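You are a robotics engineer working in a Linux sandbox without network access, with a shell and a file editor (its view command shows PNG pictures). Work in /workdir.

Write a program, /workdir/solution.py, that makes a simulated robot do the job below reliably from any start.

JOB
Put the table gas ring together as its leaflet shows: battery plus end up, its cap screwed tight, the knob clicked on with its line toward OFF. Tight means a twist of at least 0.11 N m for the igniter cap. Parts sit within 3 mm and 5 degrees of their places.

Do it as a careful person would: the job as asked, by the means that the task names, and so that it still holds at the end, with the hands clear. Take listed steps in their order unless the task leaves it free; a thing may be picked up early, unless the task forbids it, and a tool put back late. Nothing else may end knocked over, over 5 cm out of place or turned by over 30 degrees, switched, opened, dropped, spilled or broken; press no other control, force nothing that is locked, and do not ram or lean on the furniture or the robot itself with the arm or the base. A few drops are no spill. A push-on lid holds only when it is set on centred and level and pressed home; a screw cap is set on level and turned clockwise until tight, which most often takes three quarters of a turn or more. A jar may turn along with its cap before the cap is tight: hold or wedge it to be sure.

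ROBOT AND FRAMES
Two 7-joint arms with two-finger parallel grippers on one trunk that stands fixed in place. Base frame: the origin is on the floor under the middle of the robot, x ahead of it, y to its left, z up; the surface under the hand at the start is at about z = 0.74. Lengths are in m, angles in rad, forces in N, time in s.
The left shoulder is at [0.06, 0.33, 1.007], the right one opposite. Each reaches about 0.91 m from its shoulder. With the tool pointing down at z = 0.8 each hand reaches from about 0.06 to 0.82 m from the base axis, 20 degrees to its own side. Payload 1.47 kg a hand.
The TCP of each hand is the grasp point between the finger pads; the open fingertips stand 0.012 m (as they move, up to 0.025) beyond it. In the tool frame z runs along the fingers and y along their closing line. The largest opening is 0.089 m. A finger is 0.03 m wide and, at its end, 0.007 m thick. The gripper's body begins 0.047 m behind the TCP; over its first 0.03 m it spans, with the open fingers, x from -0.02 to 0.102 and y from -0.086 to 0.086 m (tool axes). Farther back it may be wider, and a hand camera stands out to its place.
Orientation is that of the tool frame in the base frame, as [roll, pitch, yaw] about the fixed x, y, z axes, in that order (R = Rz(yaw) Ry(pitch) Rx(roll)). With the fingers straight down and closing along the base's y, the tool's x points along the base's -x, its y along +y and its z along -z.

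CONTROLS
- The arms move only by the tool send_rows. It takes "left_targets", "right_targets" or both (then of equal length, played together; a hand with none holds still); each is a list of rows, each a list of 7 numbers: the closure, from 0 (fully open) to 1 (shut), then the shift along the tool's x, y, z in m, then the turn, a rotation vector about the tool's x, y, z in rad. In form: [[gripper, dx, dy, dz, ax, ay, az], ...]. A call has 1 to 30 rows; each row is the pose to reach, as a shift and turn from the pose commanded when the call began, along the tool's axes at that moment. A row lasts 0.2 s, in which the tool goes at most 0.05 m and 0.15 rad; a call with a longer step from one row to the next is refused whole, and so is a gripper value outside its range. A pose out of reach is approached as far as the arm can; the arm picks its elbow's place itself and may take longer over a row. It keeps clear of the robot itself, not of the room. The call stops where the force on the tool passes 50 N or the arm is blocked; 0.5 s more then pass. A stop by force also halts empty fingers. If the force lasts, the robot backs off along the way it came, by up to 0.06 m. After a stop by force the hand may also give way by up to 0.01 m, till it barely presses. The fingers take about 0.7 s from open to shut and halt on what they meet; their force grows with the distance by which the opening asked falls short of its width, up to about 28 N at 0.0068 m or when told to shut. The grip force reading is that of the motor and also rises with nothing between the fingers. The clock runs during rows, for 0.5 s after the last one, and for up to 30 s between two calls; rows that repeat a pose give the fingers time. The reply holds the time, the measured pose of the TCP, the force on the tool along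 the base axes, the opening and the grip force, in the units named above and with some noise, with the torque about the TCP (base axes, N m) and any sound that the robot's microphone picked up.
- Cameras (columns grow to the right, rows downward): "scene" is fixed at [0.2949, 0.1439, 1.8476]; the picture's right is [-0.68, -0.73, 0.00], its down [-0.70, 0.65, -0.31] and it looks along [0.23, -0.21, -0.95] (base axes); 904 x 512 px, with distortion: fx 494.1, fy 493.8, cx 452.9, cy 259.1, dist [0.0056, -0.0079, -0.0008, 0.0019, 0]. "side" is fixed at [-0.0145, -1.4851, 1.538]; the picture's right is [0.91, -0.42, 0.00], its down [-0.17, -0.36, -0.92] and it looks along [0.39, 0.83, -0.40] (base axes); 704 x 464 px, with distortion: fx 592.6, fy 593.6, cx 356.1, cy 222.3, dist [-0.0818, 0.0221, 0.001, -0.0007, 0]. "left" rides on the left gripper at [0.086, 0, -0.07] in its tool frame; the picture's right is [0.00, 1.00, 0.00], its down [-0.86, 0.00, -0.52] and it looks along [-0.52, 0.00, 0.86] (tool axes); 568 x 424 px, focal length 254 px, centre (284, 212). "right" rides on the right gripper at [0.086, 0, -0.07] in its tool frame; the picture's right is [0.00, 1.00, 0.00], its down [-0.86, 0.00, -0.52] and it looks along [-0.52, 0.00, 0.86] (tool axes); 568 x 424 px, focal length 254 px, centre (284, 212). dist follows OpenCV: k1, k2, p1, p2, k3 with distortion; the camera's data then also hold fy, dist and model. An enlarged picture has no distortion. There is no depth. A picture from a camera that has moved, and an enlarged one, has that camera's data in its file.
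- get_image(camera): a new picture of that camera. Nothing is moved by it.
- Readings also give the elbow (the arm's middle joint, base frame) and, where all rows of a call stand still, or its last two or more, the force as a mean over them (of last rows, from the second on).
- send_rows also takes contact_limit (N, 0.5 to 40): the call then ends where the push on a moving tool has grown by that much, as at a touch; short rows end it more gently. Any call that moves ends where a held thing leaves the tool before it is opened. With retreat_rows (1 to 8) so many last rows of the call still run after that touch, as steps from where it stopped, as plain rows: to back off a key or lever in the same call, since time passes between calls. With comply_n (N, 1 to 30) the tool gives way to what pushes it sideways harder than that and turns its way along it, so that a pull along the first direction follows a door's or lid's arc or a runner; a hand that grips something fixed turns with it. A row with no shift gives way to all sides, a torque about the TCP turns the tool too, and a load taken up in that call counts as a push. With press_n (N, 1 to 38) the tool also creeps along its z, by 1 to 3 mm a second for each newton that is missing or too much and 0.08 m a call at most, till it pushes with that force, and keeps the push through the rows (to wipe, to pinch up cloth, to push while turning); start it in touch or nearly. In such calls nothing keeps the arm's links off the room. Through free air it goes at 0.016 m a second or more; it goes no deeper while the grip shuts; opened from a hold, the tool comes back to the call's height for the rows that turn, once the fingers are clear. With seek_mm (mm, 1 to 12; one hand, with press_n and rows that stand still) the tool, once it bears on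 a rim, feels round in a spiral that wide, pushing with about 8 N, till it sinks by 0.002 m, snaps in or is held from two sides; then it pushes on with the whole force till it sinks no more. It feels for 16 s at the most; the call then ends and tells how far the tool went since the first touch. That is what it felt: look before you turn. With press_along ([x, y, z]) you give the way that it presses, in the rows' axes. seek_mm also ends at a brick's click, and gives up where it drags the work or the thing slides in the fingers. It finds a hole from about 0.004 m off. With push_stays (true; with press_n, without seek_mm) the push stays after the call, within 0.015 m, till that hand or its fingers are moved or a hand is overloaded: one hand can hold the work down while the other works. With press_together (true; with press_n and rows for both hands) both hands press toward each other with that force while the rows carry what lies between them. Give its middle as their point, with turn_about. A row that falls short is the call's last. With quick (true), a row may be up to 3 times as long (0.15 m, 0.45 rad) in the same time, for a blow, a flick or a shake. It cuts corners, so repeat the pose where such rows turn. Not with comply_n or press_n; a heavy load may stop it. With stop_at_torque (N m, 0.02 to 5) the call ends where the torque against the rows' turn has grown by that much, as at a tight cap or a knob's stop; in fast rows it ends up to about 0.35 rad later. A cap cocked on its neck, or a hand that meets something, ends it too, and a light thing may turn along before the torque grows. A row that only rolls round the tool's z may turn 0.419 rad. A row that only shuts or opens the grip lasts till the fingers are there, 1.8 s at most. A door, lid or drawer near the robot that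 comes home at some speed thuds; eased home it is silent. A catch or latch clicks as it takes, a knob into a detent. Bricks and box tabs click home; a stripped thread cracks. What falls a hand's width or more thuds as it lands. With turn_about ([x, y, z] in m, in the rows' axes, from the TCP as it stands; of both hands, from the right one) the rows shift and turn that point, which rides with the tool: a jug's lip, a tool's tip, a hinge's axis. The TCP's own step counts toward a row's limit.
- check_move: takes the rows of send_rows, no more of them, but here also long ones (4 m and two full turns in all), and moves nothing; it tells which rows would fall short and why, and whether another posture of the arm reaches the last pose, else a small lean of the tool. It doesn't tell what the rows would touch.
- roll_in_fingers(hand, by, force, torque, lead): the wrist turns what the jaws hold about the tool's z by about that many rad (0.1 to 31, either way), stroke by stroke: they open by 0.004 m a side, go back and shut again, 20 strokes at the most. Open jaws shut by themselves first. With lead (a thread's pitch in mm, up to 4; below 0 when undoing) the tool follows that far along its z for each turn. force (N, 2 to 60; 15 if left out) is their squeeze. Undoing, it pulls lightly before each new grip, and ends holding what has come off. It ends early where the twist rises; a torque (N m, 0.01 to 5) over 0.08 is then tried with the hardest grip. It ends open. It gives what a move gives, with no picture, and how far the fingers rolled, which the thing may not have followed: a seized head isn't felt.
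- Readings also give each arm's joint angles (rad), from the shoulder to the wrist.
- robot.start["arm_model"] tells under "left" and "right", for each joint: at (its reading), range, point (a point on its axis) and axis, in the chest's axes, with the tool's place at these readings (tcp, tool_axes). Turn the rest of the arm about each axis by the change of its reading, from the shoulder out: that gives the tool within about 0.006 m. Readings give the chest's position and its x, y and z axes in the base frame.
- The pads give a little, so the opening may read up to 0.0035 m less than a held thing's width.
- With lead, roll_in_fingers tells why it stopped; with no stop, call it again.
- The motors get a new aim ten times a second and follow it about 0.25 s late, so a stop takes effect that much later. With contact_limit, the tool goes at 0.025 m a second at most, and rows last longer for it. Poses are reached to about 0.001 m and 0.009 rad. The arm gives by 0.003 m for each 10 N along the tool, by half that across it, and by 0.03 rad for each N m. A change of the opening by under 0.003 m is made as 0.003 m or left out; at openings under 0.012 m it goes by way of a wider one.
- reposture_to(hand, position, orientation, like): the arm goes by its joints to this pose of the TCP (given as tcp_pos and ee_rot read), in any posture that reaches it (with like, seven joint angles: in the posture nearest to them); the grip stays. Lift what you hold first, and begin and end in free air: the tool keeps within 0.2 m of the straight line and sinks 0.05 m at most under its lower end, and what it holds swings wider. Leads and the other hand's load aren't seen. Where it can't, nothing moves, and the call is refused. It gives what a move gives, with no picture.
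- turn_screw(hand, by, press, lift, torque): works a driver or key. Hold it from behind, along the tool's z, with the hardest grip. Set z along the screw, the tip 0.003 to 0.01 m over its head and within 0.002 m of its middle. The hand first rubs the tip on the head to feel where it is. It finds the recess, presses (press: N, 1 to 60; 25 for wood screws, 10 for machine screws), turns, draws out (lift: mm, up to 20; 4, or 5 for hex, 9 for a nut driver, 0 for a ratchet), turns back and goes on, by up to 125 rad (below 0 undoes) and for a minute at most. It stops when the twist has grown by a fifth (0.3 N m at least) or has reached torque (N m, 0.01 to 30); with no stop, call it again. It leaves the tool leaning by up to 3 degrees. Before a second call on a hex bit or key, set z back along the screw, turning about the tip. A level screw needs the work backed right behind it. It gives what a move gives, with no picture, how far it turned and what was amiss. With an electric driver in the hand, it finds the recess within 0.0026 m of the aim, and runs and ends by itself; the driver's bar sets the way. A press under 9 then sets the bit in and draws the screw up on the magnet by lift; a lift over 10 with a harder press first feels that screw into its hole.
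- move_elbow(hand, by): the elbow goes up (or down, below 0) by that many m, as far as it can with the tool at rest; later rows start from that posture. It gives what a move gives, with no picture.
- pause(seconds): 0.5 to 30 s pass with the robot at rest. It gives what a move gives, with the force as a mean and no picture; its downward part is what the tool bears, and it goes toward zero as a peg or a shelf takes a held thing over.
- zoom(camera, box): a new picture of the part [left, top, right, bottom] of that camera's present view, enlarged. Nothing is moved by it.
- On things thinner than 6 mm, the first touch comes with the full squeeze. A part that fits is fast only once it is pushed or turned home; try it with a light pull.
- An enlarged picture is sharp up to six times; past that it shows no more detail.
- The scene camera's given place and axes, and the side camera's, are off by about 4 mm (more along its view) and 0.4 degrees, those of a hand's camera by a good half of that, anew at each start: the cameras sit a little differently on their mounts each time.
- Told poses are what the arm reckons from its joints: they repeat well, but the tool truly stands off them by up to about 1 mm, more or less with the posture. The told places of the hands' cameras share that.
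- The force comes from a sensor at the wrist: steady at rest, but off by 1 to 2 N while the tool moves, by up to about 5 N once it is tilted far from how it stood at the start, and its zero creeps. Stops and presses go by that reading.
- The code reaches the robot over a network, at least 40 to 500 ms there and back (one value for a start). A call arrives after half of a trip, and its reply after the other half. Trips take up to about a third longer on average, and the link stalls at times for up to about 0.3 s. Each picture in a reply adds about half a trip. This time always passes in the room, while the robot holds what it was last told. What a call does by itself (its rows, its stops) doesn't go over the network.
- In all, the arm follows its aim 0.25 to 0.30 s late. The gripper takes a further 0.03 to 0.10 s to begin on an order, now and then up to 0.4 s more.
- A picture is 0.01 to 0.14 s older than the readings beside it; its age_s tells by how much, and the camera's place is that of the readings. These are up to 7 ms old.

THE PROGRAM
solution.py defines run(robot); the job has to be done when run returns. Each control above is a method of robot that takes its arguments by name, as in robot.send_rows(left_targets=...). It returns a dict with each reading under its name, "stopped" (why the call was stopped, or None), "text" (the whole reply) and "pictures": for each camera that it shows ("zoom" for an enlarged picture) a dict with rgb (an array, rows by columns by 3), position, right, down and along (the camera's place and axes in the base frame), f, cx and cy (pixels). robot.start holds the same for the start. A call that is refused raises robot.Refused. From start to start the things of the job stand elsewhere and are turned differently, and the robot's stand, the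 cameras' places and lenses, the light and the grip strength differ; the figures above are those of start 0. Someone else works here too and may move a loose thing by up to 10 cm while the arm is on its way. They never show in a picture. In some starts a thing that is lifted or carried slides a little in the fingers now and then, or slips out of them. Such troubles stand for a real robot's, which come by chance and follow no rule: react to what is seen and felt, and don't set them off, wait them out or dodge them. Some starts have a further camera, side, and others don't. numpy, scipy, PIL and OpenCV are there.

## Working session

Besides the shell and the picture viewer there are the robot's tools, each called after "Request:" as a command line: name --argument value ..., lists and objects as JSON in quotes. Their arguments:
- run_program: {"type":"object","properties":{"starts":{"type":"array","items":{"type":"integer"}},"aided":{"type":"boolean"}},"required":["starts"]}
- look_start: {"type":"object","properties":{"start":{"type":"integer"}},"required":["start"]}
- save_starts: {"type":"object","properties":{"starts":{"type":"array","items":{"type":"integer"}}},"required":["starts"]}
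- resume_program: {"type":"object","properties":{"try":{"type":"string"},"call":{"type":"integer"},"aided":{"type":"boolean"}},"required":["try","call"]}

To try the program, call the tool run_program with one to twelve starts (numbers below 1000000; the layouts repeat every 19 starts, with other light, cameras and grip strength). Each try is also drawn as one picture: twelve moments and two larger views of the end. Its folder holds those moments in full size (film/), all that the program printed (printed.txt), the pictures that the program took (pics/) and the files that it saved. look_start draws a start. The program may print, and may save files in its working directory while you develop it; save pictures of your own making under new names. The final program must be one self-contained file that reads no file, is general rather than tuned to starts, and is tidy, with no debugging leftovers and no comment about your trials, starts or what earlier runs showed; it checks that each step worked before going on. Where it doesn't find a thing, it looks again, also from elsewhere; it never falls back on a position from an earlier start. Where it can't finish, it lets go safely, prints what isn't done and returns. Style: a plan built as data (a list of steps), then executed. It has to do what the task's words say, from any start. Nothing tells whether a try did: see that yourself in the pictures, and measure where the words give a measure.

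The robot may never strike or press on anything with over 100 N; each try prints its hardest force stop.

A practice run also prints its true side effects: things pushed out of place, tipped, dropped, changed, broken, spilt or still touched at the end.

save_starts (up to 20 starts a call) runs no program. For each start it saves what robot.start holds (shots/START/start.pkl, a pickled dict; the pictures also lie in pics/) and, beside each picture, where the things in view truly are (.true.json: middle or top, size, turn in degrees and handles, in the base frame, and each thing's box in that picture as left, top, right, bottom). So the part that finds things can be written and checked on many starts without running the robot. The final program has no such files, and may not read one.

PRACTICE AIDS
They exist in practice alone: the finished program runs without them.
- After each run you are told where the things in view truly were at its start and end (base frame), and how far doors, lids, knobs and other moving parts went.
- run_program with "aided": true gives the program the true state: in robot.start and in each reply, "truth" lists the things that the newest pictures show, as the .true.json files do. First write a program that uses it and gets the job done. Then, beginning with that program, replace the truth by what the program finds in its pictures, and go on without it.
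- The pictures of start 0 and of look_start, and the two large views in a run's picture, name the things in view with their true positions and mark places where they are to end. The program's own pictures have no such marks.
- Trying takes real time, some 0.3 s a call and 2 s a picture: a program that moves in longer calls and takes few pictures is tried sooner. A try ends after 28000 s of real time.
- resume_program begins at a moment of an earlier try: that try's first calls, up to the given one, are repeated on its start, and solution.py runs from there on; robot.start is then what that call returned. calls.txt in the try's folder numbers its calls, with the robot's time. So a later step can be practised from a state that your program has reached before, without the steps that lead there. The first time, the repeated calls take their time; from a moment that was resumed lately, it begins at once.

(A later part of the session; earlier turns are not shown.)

```bash
cd /workdir && wc -l dev/*.py && cat dev/10_geom.py dev/15_parts.py dev/16_kinds.py dev/17_gripper.py
```

```text
  147 dev/10_geom.py
   49 dev/15_parts.py
   32 dev/16_kinds.py
   38 dev/17_gripper.py
  228 dev/20_see.py
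  123 dev/22_survey.py
   81 dev/30_chain.py
   69 dev/32_hand.py
  171 dev/34_room.py
  102 dev/40_bench.py
   85 dev/50_work.py
    3 dev/build.py
   22 dev/cam.py
   17 dev/dv.py
   17 dev/e1.py
   39 dev/e2.py
   42 dev/e3.py
   46 dev/e4.py
   34 dev/e5.py
   10 dev/fake.py
   61 dev/fitdev.py
   22 dev/kin0.py
   47 dev/lib0.py
   24 dev/log.py
   15 dev/mont.py
    5 dev/t1.py
   15 dev/tr.py
 1544 total
"""Puts a table gas ring together with two arms, guided by the hand cameras."""
from collections import namedtuple
from functools import lru_cache

import cv2
import numpy as np
from scipy.spatial import cKDTree
from scipy.spatial.transform import Rotation

MM = 0.001
X_AXIS, Y_AXIS, UP = np.eye(3)


# ---------------------------------------------------------------- poses

def unit(v):
    return v / np.maximum(np.linalg.norm(v, axis=-1, keepdims=True), 1e-12)


def turn(vector):
    """The rotation matrix of a rotation vector."""
    return cv2.Rodrigues(np.asarray(vector, float))[0]


def turn_vector(matrix):
    return Rotation.from_matrix(matrix).as_rotvec()


def pose(position=(0, 0, 0), axes=None):
    result = np.eye(4)
    result[:3, 3] = position
    if axes is not None:
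        result[:3, :3] = axes
    return result


def inverse(at):
    return pose(-at[:3, :3].T @ at[:3, 3], at[:3, :3].T)


def carry(at, points):
    return np.asarray(points) @ at[:3, :3].T + at[:3, 3]


def shifted(at, by):
    return pose(at[:3, 3] + by, at[:3, :3])


def twisted(at, twist):
    """The pose shifted by twist[:3] and turned about its own origin by twist[3:], in outer axes."""
    return pose(at[:3, 3] + twist[:3], turn(twist[3:]) @ at[:3, :3])


def twist_between(a, b):
    return np.r_[b[:3, 3] - a[:3, 3], turn_vector(b[:3, :3] @ a[:3, :3].T)]


def heading(vector):
    return float(np.arctan2(vector[1], vector[0]))


def wrap(angle):
    return (angle + np.pi) % (2 * np.pi) - np.pi


# ---------------------------------------------------------------- shapes

ANY, BLACK, STEEL, SHINY, BRASS, BLUE, WHITE, RED, WOOD, TABLE = range(10)
Solid = namedtuple("Solid", "points faces paint")


def lathe(profile, paint, at=(0, 0), sides=40):
    """A solid of revolution; the profile (radius, height in mm) runs anticlockwise."""
    angle = np.arange(sides) * 2 * np.pi / sides
    points = [(at[0] + r * np.cos(a), at[1] + r * np.sin(a), z) for r, z in profile for a in angle]
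    paints = np.broadcast_to(paint, len(profile))
    faces, painted = [], []
    for i in range(len(profile)):
        j = (i + 1) % len(profile)
        for k in range(sides):
            a, b, c, d = i * sides + k, i * sides + (k + 1) % sides, j * sides + (k + 1) % sides, j * sides + k
            faces += [(a, b, c), (a, c, d)]
            painted += [paints[i]] * 2
    return Solid(np.array(points) * MM, np.array(faces), np.array(painted))


def loft(lower, upper, paint, top_paint=None):
    """A solid between two convex outlines (mm), anticlockwise as seen from the upper one."""
    n = len(lower)
    faces = [(0, k + 1, k) for k in range(1, n - 1)] + [(n, n + k, n + k + 1) for k in range(1, n - 1)]
    for k in range(n):
        faces += [(k, (k + 1) % n, n + (k + 1) % n), (k, n + (k + 1) % n, n + k)]
    painted = np.full(len(faces), paint)
    painted[n - 2:2 * n - 4] = top_paint or paint
    return Solid(np.vstack([lower, upper]) * MM, np.array(faces), painted)


def box(x, y, z, paint, top_paint=None):
    corners = [(x[0], y[0]), (x[1], y[0]), (x[1], y[1]), (x[0], y[1])]
    return loft([(a, b, z[0]) for a, b in corners], [(a, b, z[1]) for a, b in corners], paint, top_paint)


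def plate(outline, thickness, paint):
    """A convex outline in the x-z plane (mm, anticlockwise with z up), thickened along y."""
    half = thickness / 2
    return loft([(x, half, z) for x, z in outline], [(x, -half, z) for x, z in outline], paint)


def placed(solid, at):
    return solid._replace(points=carry(at, solid.points))


class Shape:
    """A triangle mesh that knows its edges."""

    def __init__(self, *solids):
        starts = np.cumsum([0] + [len(s.points) for s in solids])
        points = np.vstack([s.points for s in solids])
        faces = np.vstack([s.faces + start for s, start in zip(solids, starts)])
        paint = np.concatenate([s.paint for s in solids])
        corners = points[faces]
        normal = np.cross(corners[:, 1] - corners[:, 0], corners[:, 2] - corners[:, 0])
        area = np.linalg.norm(normal, axis=1) / 2
        keep = area > 1e-12
        self.points, self.faces, self.paint = points, faces[keep], paint[keep]
        self.normal, self.area, self.corners = unit(normal[keep]), area[keep], corners[keep]
        owners = {}
        for index, face in enumerate(self.faces):
            for k in range(3):
                owners.setdefault(tuple(sorted((face[k], face[k - 1]))), []).append(index)
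        table = np.array([(*ends, *pair) for ends, pair in owners.items() if len(pair) == 2])
        bend = np.sum(self.normal[table[:, 2]] * self.normal[table[:, 3]], axis=1)
        two_paints = self.paint[table[:, 2]] != self.paint[table[:, 3]]
        keep = (bend < 0.9999) | two_paints
        self.edges, self.sides = table[keep, :2], table[keep, 2:]
        self.crease = ((bend < 0.85) | two_paints)[keep]
        self.middle = (points.min(axis=0) + points.max(axis=0)) / 2
        self.radius = np.linalg.norm(points - self.middle, axis=1).max()

    def scatter(self, count):
        """Points spread evenly over the surface, with the face of each."""
        k = np.arange(count)
        face = np.searchsorted(np.cumsum(self.area), (k + 0.5) / count * self.area.sum())
        a, b = (k * 0.7548777) % 1, (k * 0.5698403) % 1
        a, b = np.where(a + b > 1, 1 - a, a), np.where(a + b > 1, 1 - b, b)
        c = self.corners[face]
        return c[:, 0] + a[:, None] * (c[:, 1] - c[:, 0]) + b[:, None] * (c[:, 2] - c[:, 0]), face


# ---------------------------------------------------------------- the kit (sizes in mm)

PLATE_Z, SOCKET_TOP, SOCKET_RING = 55, 73, 101
TUBE_AT, SHAFT_AT = (52, -134), (-52, -134)
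SOCKETS = [pose(axes=turn(UP * np.radians(a))) @ pose((SOCKET_RING * MM, 0, PLATE_Z * MM)) for a in (45, 135, 225, 315)]


def socket(at, length, width, height, paint):
    """Four chamfered walls round a pot support's foot."""
    walls = [(7.35, length / 2, width), (4.35, width / 2, 14.7)] * 2
    return [placed(plate([(i, 0), (o, 0), (o, height), (i + 1.5, height), (i, height - 1.5)], span, paint),
                   at @ pose(axes=turn(UP * k * np.pi / 2))) for k, (i, o, span) in enumerate(walls)]


STOVE = Shape(
    box((-95.8, 95.8), (-160.8, 100.8), (0, PLATE_Z), RED, STEEL),
    lathe([(0, 55), (23.5, 55), (23.5, 56.5), (22, 58), (0, 58)], STEEL),
    lathe([(0, 58), (9.9, 58), (9.9, 74), (8, 77), (0, 77)], BRASS, sides=24),
    lathe([(7.6, 55), (11.45, 55), (11.45, 86), (10.1, 88), (9.3, 88), (7.6, 85.5)], BLACK, TUBE_AT, 24),
    lathe([(0, 55), (8, 55), (8, 56.2), (0, 56.2)], BLACK, SHAFT_AT, 24),
    lathe([(0, 56.2), (4, 56.2), (4, 67.2), (3, 69), (0, 69)], BRASS, SHAFT_AT, 16),
    *[wall for at in SOCKETS for wall in socket(at, 22.6, 16.6, SOCKET_TOP - PLATE_Z, BLACK)])
BODY = Shape(lathe([(12, 0), (20.9, 0), (20.9, 19.6), (29, 19.6), (29, 29.8), (16.9, 29.8), (16.9, 34.8), (15.4, 36.8),
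                    (0, 36.8), (0, 20), (10.5, 20), (10.5, 2)],
                   [STEEL, SHINY, SHINY, SHINY, STEEL, STEEL, STEEL, STEEL, STEEL, ANY, ANY, STEEL]))
FLAME_RING = Shape(lathe([(18.9, 0), (29, 0), (29, 15), (18.9, 15), (17.5, 13.5), (17.5, 1.5)], BRASS))
BURNER_CAP = Shape(lathe([(8.4, 0), (15.6, 0), (17, 1.6), (17, 6), (28.5, 6), (28.5, 13.5), (26.6, 15), (10, 15),
                          (8.4, 13.2)], BLACK))
CROWN = Shape(lathe([(0, 0), (7, 0), (7.9, 1), (7.9, 10.1), (13.4, 10.1), (13.4, 19), (10.3, 22), (0, 22)], BRASS,
                    sides=32))
SUPPORT = Shape(plate([(-6, 0), (6, 0), (7, 1), (7, 72), (1, 80), (-7, 80), (-7, 1)], 8, BLACK),
                plate([(-7, 56.5), (-7, 80), (-59, 80), (-59.8, 78), (-59.8, 71.5)], 8, BLACK))
PAN = Shape(lathe([(24.3, 0), (77, 0), (80, 17), (76.8, 17), (73.9, 2.8), (54, 2.8), (54, 5.5), (52.2, 7.7), (51.1, 7.7),
                   (51.1, 2.8), (24.3, 2.8)], STEEL, sides=56))
SHIELD = Shape(lathe([(54.7, 0), (58, 0), (58, 40), (54.7, 40)], SHINY, sides=56))
BATTERY = Shape(lathe([(0, 0), (7.1, 0), (7.1, 34.3), (7.1, 48.4), (2.8, 48.4), (2.8, 49.9), (0, 49.9)],
                      [STEEL, BLUE, BRASS, STEEL, STEEL, STEEL, STEEL], sides=24))
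IGNITER_CAP = Shape(lathe([(12, 0), (15.2, 0), (15.2, 35.6), (12.9, 37.5), (8.5, 37.5), (8.5, 40.6), (0, 40.6), (0, 32),
                           (12, 32)], [BLACK] * 4 + [BRASS] * 2 + [BLACK] * 3, sides=32))
KNOB = Shape(lathe([(4.3, 0), (18.8, 0), (18.8, 13), (0, 13), (0, 12), (4.3, 12)], BLACK),
             loft([(-17.6, -6, 13), (17.6, -6, 13), (17.6, 6, 13), (-17.6, 6, 13)],
                  [(-17.4, -5.8, 26.8), (17.4, -5.8, 26.8), (17.4, 5.8, 26.8), (-17.4, 5.8, 26.8)], BLACK),
             box((3.1, 16.1), (-1.35, 1.35), (26.8, 27.6), WHITE))
CELL_STAND = Shape(box((-22, 22), (-25, 25), (0, 4.6), WOOD), lathe([(8, 4.6), (14, 4.6), (14, 20), (8, 20)], WOOD))
SLOTS = [pose((23 * MM, y * MM, 9.5 * MM)) for y in (78, 26, -26, -78)]
BLOCK = Shape(box((-44.5, 44.5), (-105, 105), (0, 9.5), WOOD),
              *[wall for at in SLOTS for wall in socket(at, 22.6, 16.6, 18, WOOD)])

# A pinch: the plane midway between the pads (its y is their closing line), the points in it that they should cover,
# the width between them, and the height on the part below which they may not reach when it is in its seat.
Pinch = namedtuple("Pinch", "frame points width floor cost")
# A kind of part: `entry` is how far above its seat it first meets it, `ups` are the sides on which it can lie.
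Kind = namedtuple("Kind", "shape round seats entry pinches ups")


def pinch(width, xs, zs, floor, frame=np.eye(4), cost=0.0):
    points = [(x, z) for x in np.linspace(*xs, 5) for z in np.linspace(*zs, 7)]
    return Pinch(frame, np.unique(points, axis=0) * MM, width * MM, floor * MM, cost)


def seat(height, at=(0, 0)):
    return [pose(np.r_[at, height] * MM)]


QUARTER = pose(axes=turn(UP * np.pi / 2))
PAN_WALL = pose((0, 75.4 * MM, 0), turn(X_AXIS * np.radians(-10.3)))
KINDS = {
    "drip pan": Kind(PAN, True, seat(55), 3, [pinch(4, (0, 0), (4, 16), 4.8, PAN_WALL)], [UP, -UP]),
    "burner body": Kind(BODY, True, seat(58), 19, [pinch(58, (0, 0), (20, 29.5), 8)], [UP, -UP, unit([19.6, 0, 8.1])]),
    "flame ring": Kind(FLAME_RING, True, seat(87.8), 7, [pinch(58, (0, 0), (1, 14.5), 2)], [UP, X_AXIS]),
    "black cap": Kind(BURNER_CAP, True, seat(96.8), 6, [pinch(57, (0, 0), (6, 13.5), 7.6)], [UP, -UP]),
    "crown": Kind(CROWN, True, seat(101.7), 10, [pinch(26.8, (0, 0), (10.5, 19), 11.7)], [UP, -UP, unit([9.1, 0, 5.5])]),
    "wind shield": Kind(SHIELD, True, seat(57.8), 5, [pinch(4, (0, 0), (25, 39), 10, pose((0, 56 * MM, 0)))], [UP, X_AXIS]),
    "pot support": Kind(SUPPORT, False, SOCKETS, 18, [pinch(8, (-24, 0), (65, 78), 25)], [Y_AXIS, -Y_AXIS]),
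    "battery": Kind(BATTERY, True, seat(55, TUBE_AT), 33, [pinch(14.2, (0, 0), (37, 48), 35)], [UP, -UP, X_AXIS]),
    "igniter cap": Kind(IGNITER_CAP, True, seat(78, TUBE_AT), 10, [pinch(30.4, (0, 0), (16, 33), 2)], [X_AXIS, UP, -UP]),
    "knob": Kind(KNOB, False, seat(56.2, SHAFT_AT), 13,
                 [pinch(12, (-10, 10), (16, 26), 14.8), pinch(37.6, (0, 0), (2, 12), 2, QUARTER, 0.6)], [UP, X_AXIS, -X_AXIS]),
}


# ---------------------------------------------------------------- the gripper (tool frame, mm)

WIDEST, PAD_HALF = 0.089, 0.015
PAD_ROUNDING = np.array([1.3, 0, -0.5]) * MM  # what the pads' rounded edges take off their apparent place
CAMERA = pose((0.086, 0, -0.07), np.transpose([(0, 1, 0), (-0.856, 0, -0.5171), (-0.5171, 0, 0.856)]))


def fingertip(gap):
    """How far the fingertips stand beyond the TCP; they swing on 55 mm links."""
    return np.sqrt(0.055 ** 2 - (gap / 2 - 0.00894) ** 2) - 0.03004


def finger_pair(outline, width, paint):
    """Two mirrored plates with this outline in the y-z plane."""
    return [placed(plate(outline, width, paint), pose(axes=turn(UP * side * np.pi / 2))) for side in (1, -1)]


def pads(gap):
    y, z = gap / 2 / MM, fingertip(gap) / MM
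    return finger_pair([(y, z - 40), (y + 7, z - 40), (y + 7, z), (y, z)], 30, BLACK)


def linkage(gap):
    y, z = gap / 2 / MM, fingertip(gap) / MM
    wing = 52 + 0.72 * y
    return (finger_pair([(y + 6, z - 42), (y + 14.5, z - 42), (y + 14.5, z - 10), (y + 6, z - 10)], 16, BLACK)
            + finger_pair([(y + 1, z - 58), (y + 20, z - 58), (y + 20, z - 40), (y + 1, z - 40)], 24, BLACK)
            + finger_pair([(10, -85), (wing - 10, -90), (wing, -80), (wing, z - 62), (y + 20, z - 48), (y + 1, z - 48)], 24,
                          BLACK))


@lru_cache(maxsize=64)
def gripper(gap):
    return Shape(*pads(gap), *linkage(gap), box((-27, 27), (-52, 52), (-90, -47), ANY),
                 box((-37, 37), (-52, 52), (-150, -90), ANY), box((-56, -30), (-18, 18), (-114, -72), ANY),
                 box((73, 110), (-15, 15), (-103, -62), ANY), box((30, 73), (-6, 6), (-120, -82), ANY))
```

```bash
cd /workdir && cat dev/20_see.py dev/22_survey.py
```

```text
# ---------------------------------------------------------------- seeing

TABLE_Z, SEARCH = 0.74, 12
Trace = namedtuple("Trace", "points push places strength weight")
Match = namedtuple("Match", "thing score seen")
SCATTER = np.random.default_rng(0).normal(size=(1500, 6))


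class Thing:
    """A shape at a place."""

    def __init__(self, shape, at, name=None):
        self.shape, self.at, self.name = shape, at, name

    def moved(self, at):
        return Thing(self.shape, at, self.name)

    @property
    def middle(self):
        return carry(self.at, self.shape.middle)


def ramp(value, low, high):
    return np.clip((value - low) / (high - low), 0, 1)


def hues(light):
    """Warmth, greenness and brightness of logarithmic colours."""
    red, green, blue = np.moveaxis(light, -1, 0)
    return red - blue, green - (red + blue) / 2, green


def sample(image, pixels):
    pixels = pixels.astype(np.float32)
    return cv2.remap(image, pixels[..., 0], pixels[..., 1], cv2.INTER_LINEAR, borderMode=cv2.BORDER_REPLICATE)


class View:
    """A picture, the place it was taken from, and how much each pixel looks like each paint."""

    def __init__(self, picture, tone=None, mount=None, gap=None):
        rgb, self.f = picture["rgb"], picture["f"]
        self.centre = np.array([picture["cx"], picture["cy"]]) - 0.5
        self.size = np.array(rgb.shape[1::-1])
        if picture.get("dist") is not None:
            lens = np.array([[self.f, 0, self.centre[0]], [0, picture["fy"], self.centre[1]], [0, 0, 1]])
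            rgb = cv2.undistort(rgb, lens, np.array(picture["dist"]))
        axes = np.transpose([picture["right"], picture["down"], picture["along"]])
        self.eye = pose(picture["position"], Rotation.from_matrix(axes).as_matrix())
        self.mount, self.gap = mount, gap
        if mount is not None:
            self.eye = self.eye @ inverse(CAMERA) @ mount
        self.light = np.log(cv2.GaussianBlur(rgb.astype(np.float32), (0, 0), 0.7) + 10)
        self.tone = self.table_tone() if tone is None else tone
        self.paints = self.classify()

    @property
    def tool(self):
        return self.eye @ inverse(self.mount)

    def own_gripper(self):
        return [] if self.mount is None else [Thing(gripper(round(self.gap, 3)), self.tool)]

    def project(self, points):
        """The pixels and depths of points in the base frame."""
        local = carry(inverse(self.eye), points)
        return self.f * local[..., :2] / np.maximum(local[..., 2:], 1e-3) + self.centre, local[..., 2]

    def shows(self, pixels, border=2):
        return ((pixels > border) & (pixels < self.size - 1 - border)).all(axis=-1)

    def table_tone(self):
        """The colour of the bare table in this camera: the commonest warm one in front of the robot."""
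        x, y = np.meshgrid(np.arange(0.38, 0.8, 0.01), np.arange(-0.8, 0.42, 0.01))
        pixels = self.project(np.c_[x.ravel(), y.ravel(), np.full(x.size, TABLE_Z)])[0]
        light = sample(self.light, pixels[None, self.shows(pixels)])[0]
        warm = hues(light)[0]
        return np.median(light[warm > np.percentile(warm, 8) + 0.25], axis=0)

    def classify(self):
        warm, green, bright = hues(self.light - self.tone)
        wooden = (ramp(warm, -0.2, -0.1) * ramp(warm, 0.32, 0.22)
                  * ramp(green - 0.1 * warm, -0.032, -0.018) * ramp(green, 0.075, 0.05))
        lit = cv2.resize(np.dstack([wooden * bright, wooden]) * (bright > -0.9)[..., None], None, fx=0.125, fy=0.125,
                         interpolation=cv2.INTER_AREA)
        lit = cv2.GaussianBlur(lit, (0, 0), 4)
        bright = bright - cv2.resize(lit[..., 0] / (lit[..., 1] + 0.03), tuple(self.size))
        table = wooden * ramp(bright, -0.6, -0.35)
        neutral = ramp(warm, -0.14, -0.26) * ramp(green, -0.13, -0.09)
        looks = {ANY: np.ones_like(warm), TABLE: table, SHINY: 1 - table,
                 BLACK: ramp(bright, -0.35, -0.65) * ramp(abs(green + 0.02), 0.12, 0.08),
                 STEEL: neutral * ramp(bright, -0.85, -0.55), WHITE: neutral * ramp(bright, -0.6, -0.2),
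                 BRASS: ramp(green, 0.04, 0.08), BLUE: ramp(green, -0.06, -0.11) * ramp(warm, -0.1, -0.35),
                 RED: ramp(green, -0.05, -0.1) * ramp(warm, 0.1, 0.25),
                 WOOD: ramp(warm, 0.03, 0.12) * ramp(bright, -0.05, -0.25) * ramp(abs(green), 0.08, 0.05)}
        return np.stack([looks[paint] for paint in sorted(looks)]).astype(np.float32)

    def cast(self, pixels, things):
        """For the ray through each pixel: the depth and paint of what it meets first, and which thing that is."""
        rays = np.c_[(pixels - self.centre) / self.f, np.ones(len(pixels))].astype(np.float32)
        nearness, paint, owner = np.full(len(rays), 1e-6), np.full(len(rays), ANY), np.full(len(rays), -1)
        for index, thing in enumerate(things):
            shape, local = thing.shape, inverse(self.eye) @ thing.at
            near = np.flatnonzero(np.linalg.norm(np.cross(unit(rays), carry(local, shape.middle)), axis=1) < shape.radius)
            if len(near) == 0:
                continue
            corners = carry(local, shape.corners)
            spans = np.cross(corners[:, [1, 2, 0]], corners[:, [2, 0, 1]])
            volume = np.sum(spans[:, 0] * corners[:, 0], axis=1)
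            front = np.flatnonzero(volume < -1e-13)
            a, b, c = rays[near] @ (spans[front] / volume[front, None, None]).transpose(1, 2, 0).astype(np.float32)
            met = (a + b + c) * (np.minimum(np.minimum(a, b), c) >= 0)
            nearer = met.max(axis=1) > nearness[near]
            hit, face = near[nearer], met[nearer].argmax(axis=1)
            nearness[hit], paint[hit], owner[hit] = met[nearer].max(axis=1), shape.paint[front[face]], index
        return 1 / nearness, paint, owner

    def clear_of(self, things, margin):
        """A mask of the pixels that show neither these things nor the camera's own gripper."""
        mask = np.ones(self.size[::-1], np.uint8)
        for thing in things + self.own_gripper():
            pixels, depth = self.project(carry(thing.at, thing.shape.corners))
            for corners in pixels[(depth > 0.02).all(axis=1)].round().astype(np.int32):
                cv2.fillConvexPoly(mask, corners, 0)
        return cv2.erode(mask, np.ones((2 * margin + 1,) * 2, np.uint8)).astype(np.float32)

    def outline(self, thing):
        """Evenly spaced points on the thing's creases and contours, and their directions, in the base frame."""
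        shape = thing.shape
        eye = carry(inverse(thing.at), self.eye[:3, 3])
        facing = (np.sum(shape.normal * (eye - shape.corners[:, 0]), axis=1) > 0)[shape.sides].sum(axis=1)
        ends = carry(thing.at, shape.points)[shape.edges[(facing == 1) | ((facing == 2) & shape.crease)]]
        pixels, depth = self.project(ends)
        pixels = np.clip(pixels, 0, self.size)
        length = np.linalg.norm(pixels[:, 1] - pixels[:, 0], axis=1) * (depth > 0.02).all(axis=1)
        total = np.cumsum(length)
        along = np.arange(1, total[-1], max(2.5, total[-1] / 500))
        edge = np.searchsorted(total, along)
        span = ends[edge, 0] - ends[edge, 1]
        return ends[edge, 1] + span * ((total[edge] - along) / length[edge])[:, None], unit(span)

    def trace(self, thing, others, reach):
        """Searches across the thing's expected edges for real ones, up to about `reach` to either side."""
        points, tangents = self.outline(thing)
        pixels, depth = self.project(points)
        across = unit(self.project(points + tangents * 1e-4)[0] - pixels) @ [[0, 1], [-1, 0]]
        step = max(1.0, reach * self.f / max(self.project(thing.middle)[1], 0.05) / SEARCH)
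        things = [thing] + others + self.own_gripper()
        met, paint, owner = (found.reshape(3, -1) for found in self.cast(
            np.vstack([pixels + across * step * side for side in (0, -2, 2)]), things))
        crowded = np.isin(owner[1:], [i for i, other in enumerate(things) if i and other.name is None]).any(axis=0)
        keep = self.shows(pixels) & (met[0] > depth - 0.6 * MM) & ~crowded & (owner[1:] == 0).any(axis=0)
        if not keep.any():
            return None
        points, pixels, depth, across, paint = points[keep], pixels[keep], depth[keep], across[keep], paint[1:, keep]

        line = pixels[:, None] + across[:, None] * step * np.arange(-SEARCH - 2, SEARCH + 3)[:, None]
        beside = (across @ [[0, -1.5], [1.5, 0]])[:, None]
        light = sum(sample(self.light, line + beside * side) for side in (-1, 0, 1)) / 3
        slope = np.linalg.norm(light[:, 2:] - light[:, :-2], axis=2)
        before, here, after = slope[:, :-2], slope[:, 1:-1], slope[:, 2:]
        places = np.arange(-SEARCH, SEARCH + 1) + np.clip((before - after) / (2 * (before - 2 * here + after) - 1e-9), -0.5, 0.5)
        column, row = np.clip(line.round().astype(int), 0, self.size - 1).transpose(2, 0, 1)
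        strength = ((here >= before) & (here >= after)) * here ** 2 / (here ** 2 + 0.01)
        for own, other, side in ((*paint[..., None], np.s_[:, :-4]), (*paint[::-1, :, None], np.s_[:, 4:])):
            unlike_other = 1 - 0.8 * (other != ANY) * self.paints[other, row[side], column[side]]
            strength *= 0.2 + 0.8 * np.where(own == ANY, unlike_other, self.paints[own, row[side], column[side]])

        slant = np.sum(across * (pixels - self.centre), axis=1) / self.f
        push = np.c_[across, -slant] @ self.eye[:3, :3].T * (self.f / depth / step)[:, None]
        return Trace(points, push, places, strength, np.where(paint[0] == paint[1], 0.3, 1.0))


def likeliest_twist(trace, slopes, start, spread):
    """Tries twists all over the given spread, in ever smaller clouds round the best."""
    best, rows = np.zeros(6), np.arange(len(slopes))
    for width, blur in ((1, 2.0), (0.4, 1.2), (0.15, 0.8)):
        strength = cv2.GaussianBlur(trace.strength, (11, 1), blur) * blur * 2.5
        strength = np.pad(np.minimum(strength, 1), ((0, 0), (1, 1))) * trace.weight[:, None]
        tries = np.vstack([best, best + SCATTER * spread * width])
        columns = np.clip(tries @ slopes.T + SEARCH + 1.5, 0, 2 * SEARCH + 2).astype(int)
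        merit = strength[rows, columns].sum(axis=1) / trace.weight.sum()
        best = tries[np.argmax(merit - 0.004 * np.sum(((start + tries) / spread) ** 2, axis=1))]
    return best


def settled_twist(trace, slopes, start, spread, twist):
    """Draws the outline onto the nearest strong edges by weighted least squares; also tells how well it lies."""
    rows = np.arange(len(slopes))
    for width in (2.5, 2.0, 1.5, 1.2, 1.2):
        fit = trace.strength * np.exp(-0.5 * ((trace.places - (slopes @ twist)[:, None]) / width) ** 2)
        best = fit.argmax(axis=1)
        weighted = slopes * (0.5 * trace.weight * fit[rows, best])[:, None]
        twist = np.linalg.solve(weighted.T @ slopes + np.diag(spread ** -2.0),
                                weighted.T @ trace.places[rows, best] - start / spread ** 2)
    return twist, float(trace.weight @ fit[rows, best] / trace.weight.sum())


def match(thing, views, others, spread, frame=None):
    """Lays the thing's edges onto the pictures; `spread` is how far it may shift and turn in the frame's axes."""
    spread = np.maximum(spread, 1e-6)
    frame = pose(thing.middle) if frame is None else frame
    local, twist = inverse(frame) @ thing.at, np.zeros(6)
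    widest = 2.2 * max(spread[:3].max(), spread[3:].max() * thing.shape.radius)
    for reach in (max(widest, 3 * MM), max(widest / 3, 2.5 * MM), 2 * MM):
        traces = [trace for trace in (view.trace(thing, others, reach) for view in views) if trace]
        if not traces:
            return Match(thing, 0.0, 0.0)
        trace = Trace(*map(np.concatenate, zip(*traces)))
        push = trace.push @ frame[:3, :3]
        slopes = np.c_[push, np.cross(carry(inverse(frame), trace.points), push)]
        guess = likeliest_twist(trace, slopes, twist, spread) if reach >= widest else np.zeros(6)
        change, score = settled_twist(trace, slopes, twist, spread, guess)
        twist = twist + change
        thing = thing.moved(frame @ pose(twist[:3], turn(twist[3:])) @ local)
    return Match(thing, score, float(trace.weight.sum()))


def mount_of(view):
    """Where a hand's camera truly sits on its gripper, as told by its own finger pads."""
    tool, view.mount = view.tool, None
    fingers = Thing(Shape(*pads(view.gap)), tool)
    found = match(fingers, [view], [Thing(Shape(*linkage(view.gap)), tool)], [2 * MM] * 3 + [0.002] * 3, view.eye)
    view.mount = shifted(inverse(found.thing.at) @ view.eye, PAD_ROUNDING)
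    view.eye = tool @ view.mount
    return view.mount


# ---------------------------------------------------------------- searching the table

class Grid:
    """Square cells over the part of the room that the arms can reach; rows run along x."""
    LOW, HIGH = np.array([0.1, -0.85]), np.array([1.05, 0.75])

    def __init__(self, cell):
        self.cell = cell
        self.shape = tuple(np.ceil((self.HIGH - self.LOW) / cell).astype(int))
        self.x, self.y = (self.LOW[k] + cell * np.arange(self.shape[k]) for k in (0, 1))

    def index(self, points):
        cells = ((points[..., :2] - self.LOW) / self.cell + 0.5).astype(int)
        return np.clip(cells[..., 0], 0, self.shape[0] - 1), np.clip(cells[..., 1], 0, self.shape[1] - 1)


@lru_cache(maxsize=None)
def probes(shape):
    """Points just inside the shape, the ways they face and their paints; and points round it that are empty."""
    dense, face = shape.scatter(8000)
    rarity = np.bincount(shape.paint[face])[shape.paint[face]] ** -0.7
    chosen = np.searchsorted(np.cumsum(rarity), (np.arange(150) + 0.5) / 150 * rarity.sum())
    points, normal, paint = dense[chosen], shape.normal[face[chosen]], shape.paint[face[chosen]]
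    gap = np.clip(0.15 * shape.radius, 6 * MM, 15 * MM)
    halo = points + normal * gap
    free = cKDTree(dense).query(halo)[0] > 0.75 * gap
    return points - normal * MM, normal, paint, halo[free], paint[free]


class Survey:
    """Pictures from several places, laid over each other at any height above the table."""

    def __init__(self, views, known, cell):
        self.views, self.grid = views, Grid(cell)
        self.masks = [view.clear_of(known, 2) for view in views]
        self.cache = {}

    def overlay(self, paint, height):
        """For each cell: how many pictures show it, and its mean and least likeness to the paint in them."""
        count, total, least = np.zeros((3, *self.grid.shape), np.float32) + np.float32([0, 0, 1])[:, None, None]
        for view, mask in zip(self.views, self.masks):
            origin = np.r_[Grid.LOW, TABLE_Z + height] - view.eye[:3, 3]
            if origin[2] > -0.05:
                continue
            lens = np.array([[view.f, 0, view.centre[0]], [0, view.f, view.centre[1]], [0, 0, 1]])
            warp = lens @ view.eye[:3, :3].T @ np.c_[Y_AXIS * self.grid.cell, X_AXIS * self.grid.cell, origin]
            shown, likeness = (cv2.warpPerspective(image, warp, self.grid.shape[::-1], flags=cv2.INTER_LINEAR | cv2.WARP_INVERSE_MAP)
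                               for image in (mask, view.paints[paint]))
            shown = shown > 0.99
            count += shown
            total += likeness * shown
            least = np.minimum(least, likeness + ~shown)
        return count, total / (count + 0.3), least * (count > 0)

    def sweep(self, shape, rest):
        """For each cell: how well the pictures agree with the shape lying there as in `rest`."""
        inside, normal, inside_paint, halo, halo_paint = probes(shape)
        inside, halo, pad = carry(rest, inside), carry(rest, halo), int(2 * shape.radius / self.grid.cell) + 8
        seen = (normal @ rest[2, :3] > -0.5) & (inside_paint != ANY)
        free = (halo[:, 2] > 2 * MM) & (halo_paint != ANY)
        score = np.zeros(self.grid.shape, np.float32)
        for points, paints, which, gain in ((inside[seen], inside_paint[seen], 0, 1), (halo[free], halo_paint[free], 1, -1)):
            for (i, j, level), paint in zip(np.round(points / self.grid.cell).astype(int), paints):
                if (paint, level, pad) not in self.cache:
                    self.cache[paint, level, pad] = [np.pad(a, pad) for a in self.overlay(paint, level * self.grid.cell)[1:]]
                layer = self.cache[paint, level, pad][which][pad + i:, pad + j:]
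                score += layer[:score.shape[0], :score.shape[1]] * (gain / len(points))
        return score

    def candidates(self, shape, rests, count, inside=True):
        """The likeliest poses of the shape, best first, within the cells marked `inside`."""
        found = []
        for rest in rests:
            score = self.sweep(shape, rest) * inside
            rows, columns = np.nonzero((score == cv2.dilate(score, np.ones((9, 9)))) & (score > 0.1))
            found += [(score[i, j], shifted(rest, (self.grid.x[i], self.grid.y[j], TABLE_Z))) for i, j in zip(rows, columns)]
        self.cache.clear()
        chosen = []
        for _, at in sorted(found, key=lambda entry: -entry[0])[:400]:
            if all(np.linalg.norm(twist_between(at, other) * np.repeat([1 / 0.015, 2], 3)) > 1 for other in chosen):
                chosen.append(at)
                if len(chosen) == count:
                    break
        return chosen

    def table_edges(self):
        """The x of the table's front and back edges and the y of its left end."""
        count, likeness, _ = self.overlay(TABLE, 0)
        bare = cv2.morphologyEx((likeness > 0.3).astype(np.uint8), cv2.MORPH_OPEN, np.ones((3, 3), np.uint8))
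        columns, rows = bare[:, bare.sum(axis=0) * self.grid.cell > 0.15], bare[bare.sum(axis=1) * self.grid.cell > 0.2]
        return (np.percentile(self.grid.x[columns.argmax(axis=0)], 40),
                np.percentile(self.grid.x[-1 - columns[::-1].argmax(axis=0)], 80),
                np.percentile(self.grid.y[-1 - rows[:, ::-1].argmax(axis=1)], 75))

    def clutter(self):
        """How high things that aren't known may stand on each cell: as high as no picture sees the table past them."""
        count, _, least = self.overlay(SHINY, 0.003)
        foot = cv2.morphologyEx(((count >= 2) & (least > 0.5)).astype(np.uint8), cv2.MORPH_OPEN, np.ones((2, 2), np.uint8)) > 0
        heights, unbroken = foot * np.float32(0.015), foot.copy()
        for height in np.arange(0.015, 0.28, 0.01):
            count, _, least = self.overlay(SHINY, height)
            unbroken &= (least > 0.5) | (count == 0)
            heights[unbroken | (foot & (count >= 4) & (least > 0.5))] = height + 0.01
        return cv2.morphologyEx(heights, cv2.MORPH_OPEN, np.ones((2, 2), np.uint8))


def rests_of(shape, ups, yaws, floor=0.0):
    """Poses over the origin in which the shape lies with one of `ups` pointing up; `yaws` tells in how many headings."""
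    result = []
    for up, count in zip(ups, yaws):
        axes = Rotation.align_vectors([UP], [up])[0].as_matrix()
        for yaw in np.arange(count) * 2 * np.pi / count:
            turned = turn(UP * yaw) @ axes
            middle = turned @ shape.middle
            result.append(pose((-middle[0], -middle[1], floor - (shape.points @ turned[2]).min()), turned))
    return result


def on_table(shift, yaw):
    """The spread of something that lies flat: so far sideways and so much about the vertical."""
    return np.array([shift, shift, 0.3 * MM, 0.002, 0.002, yaw])
```

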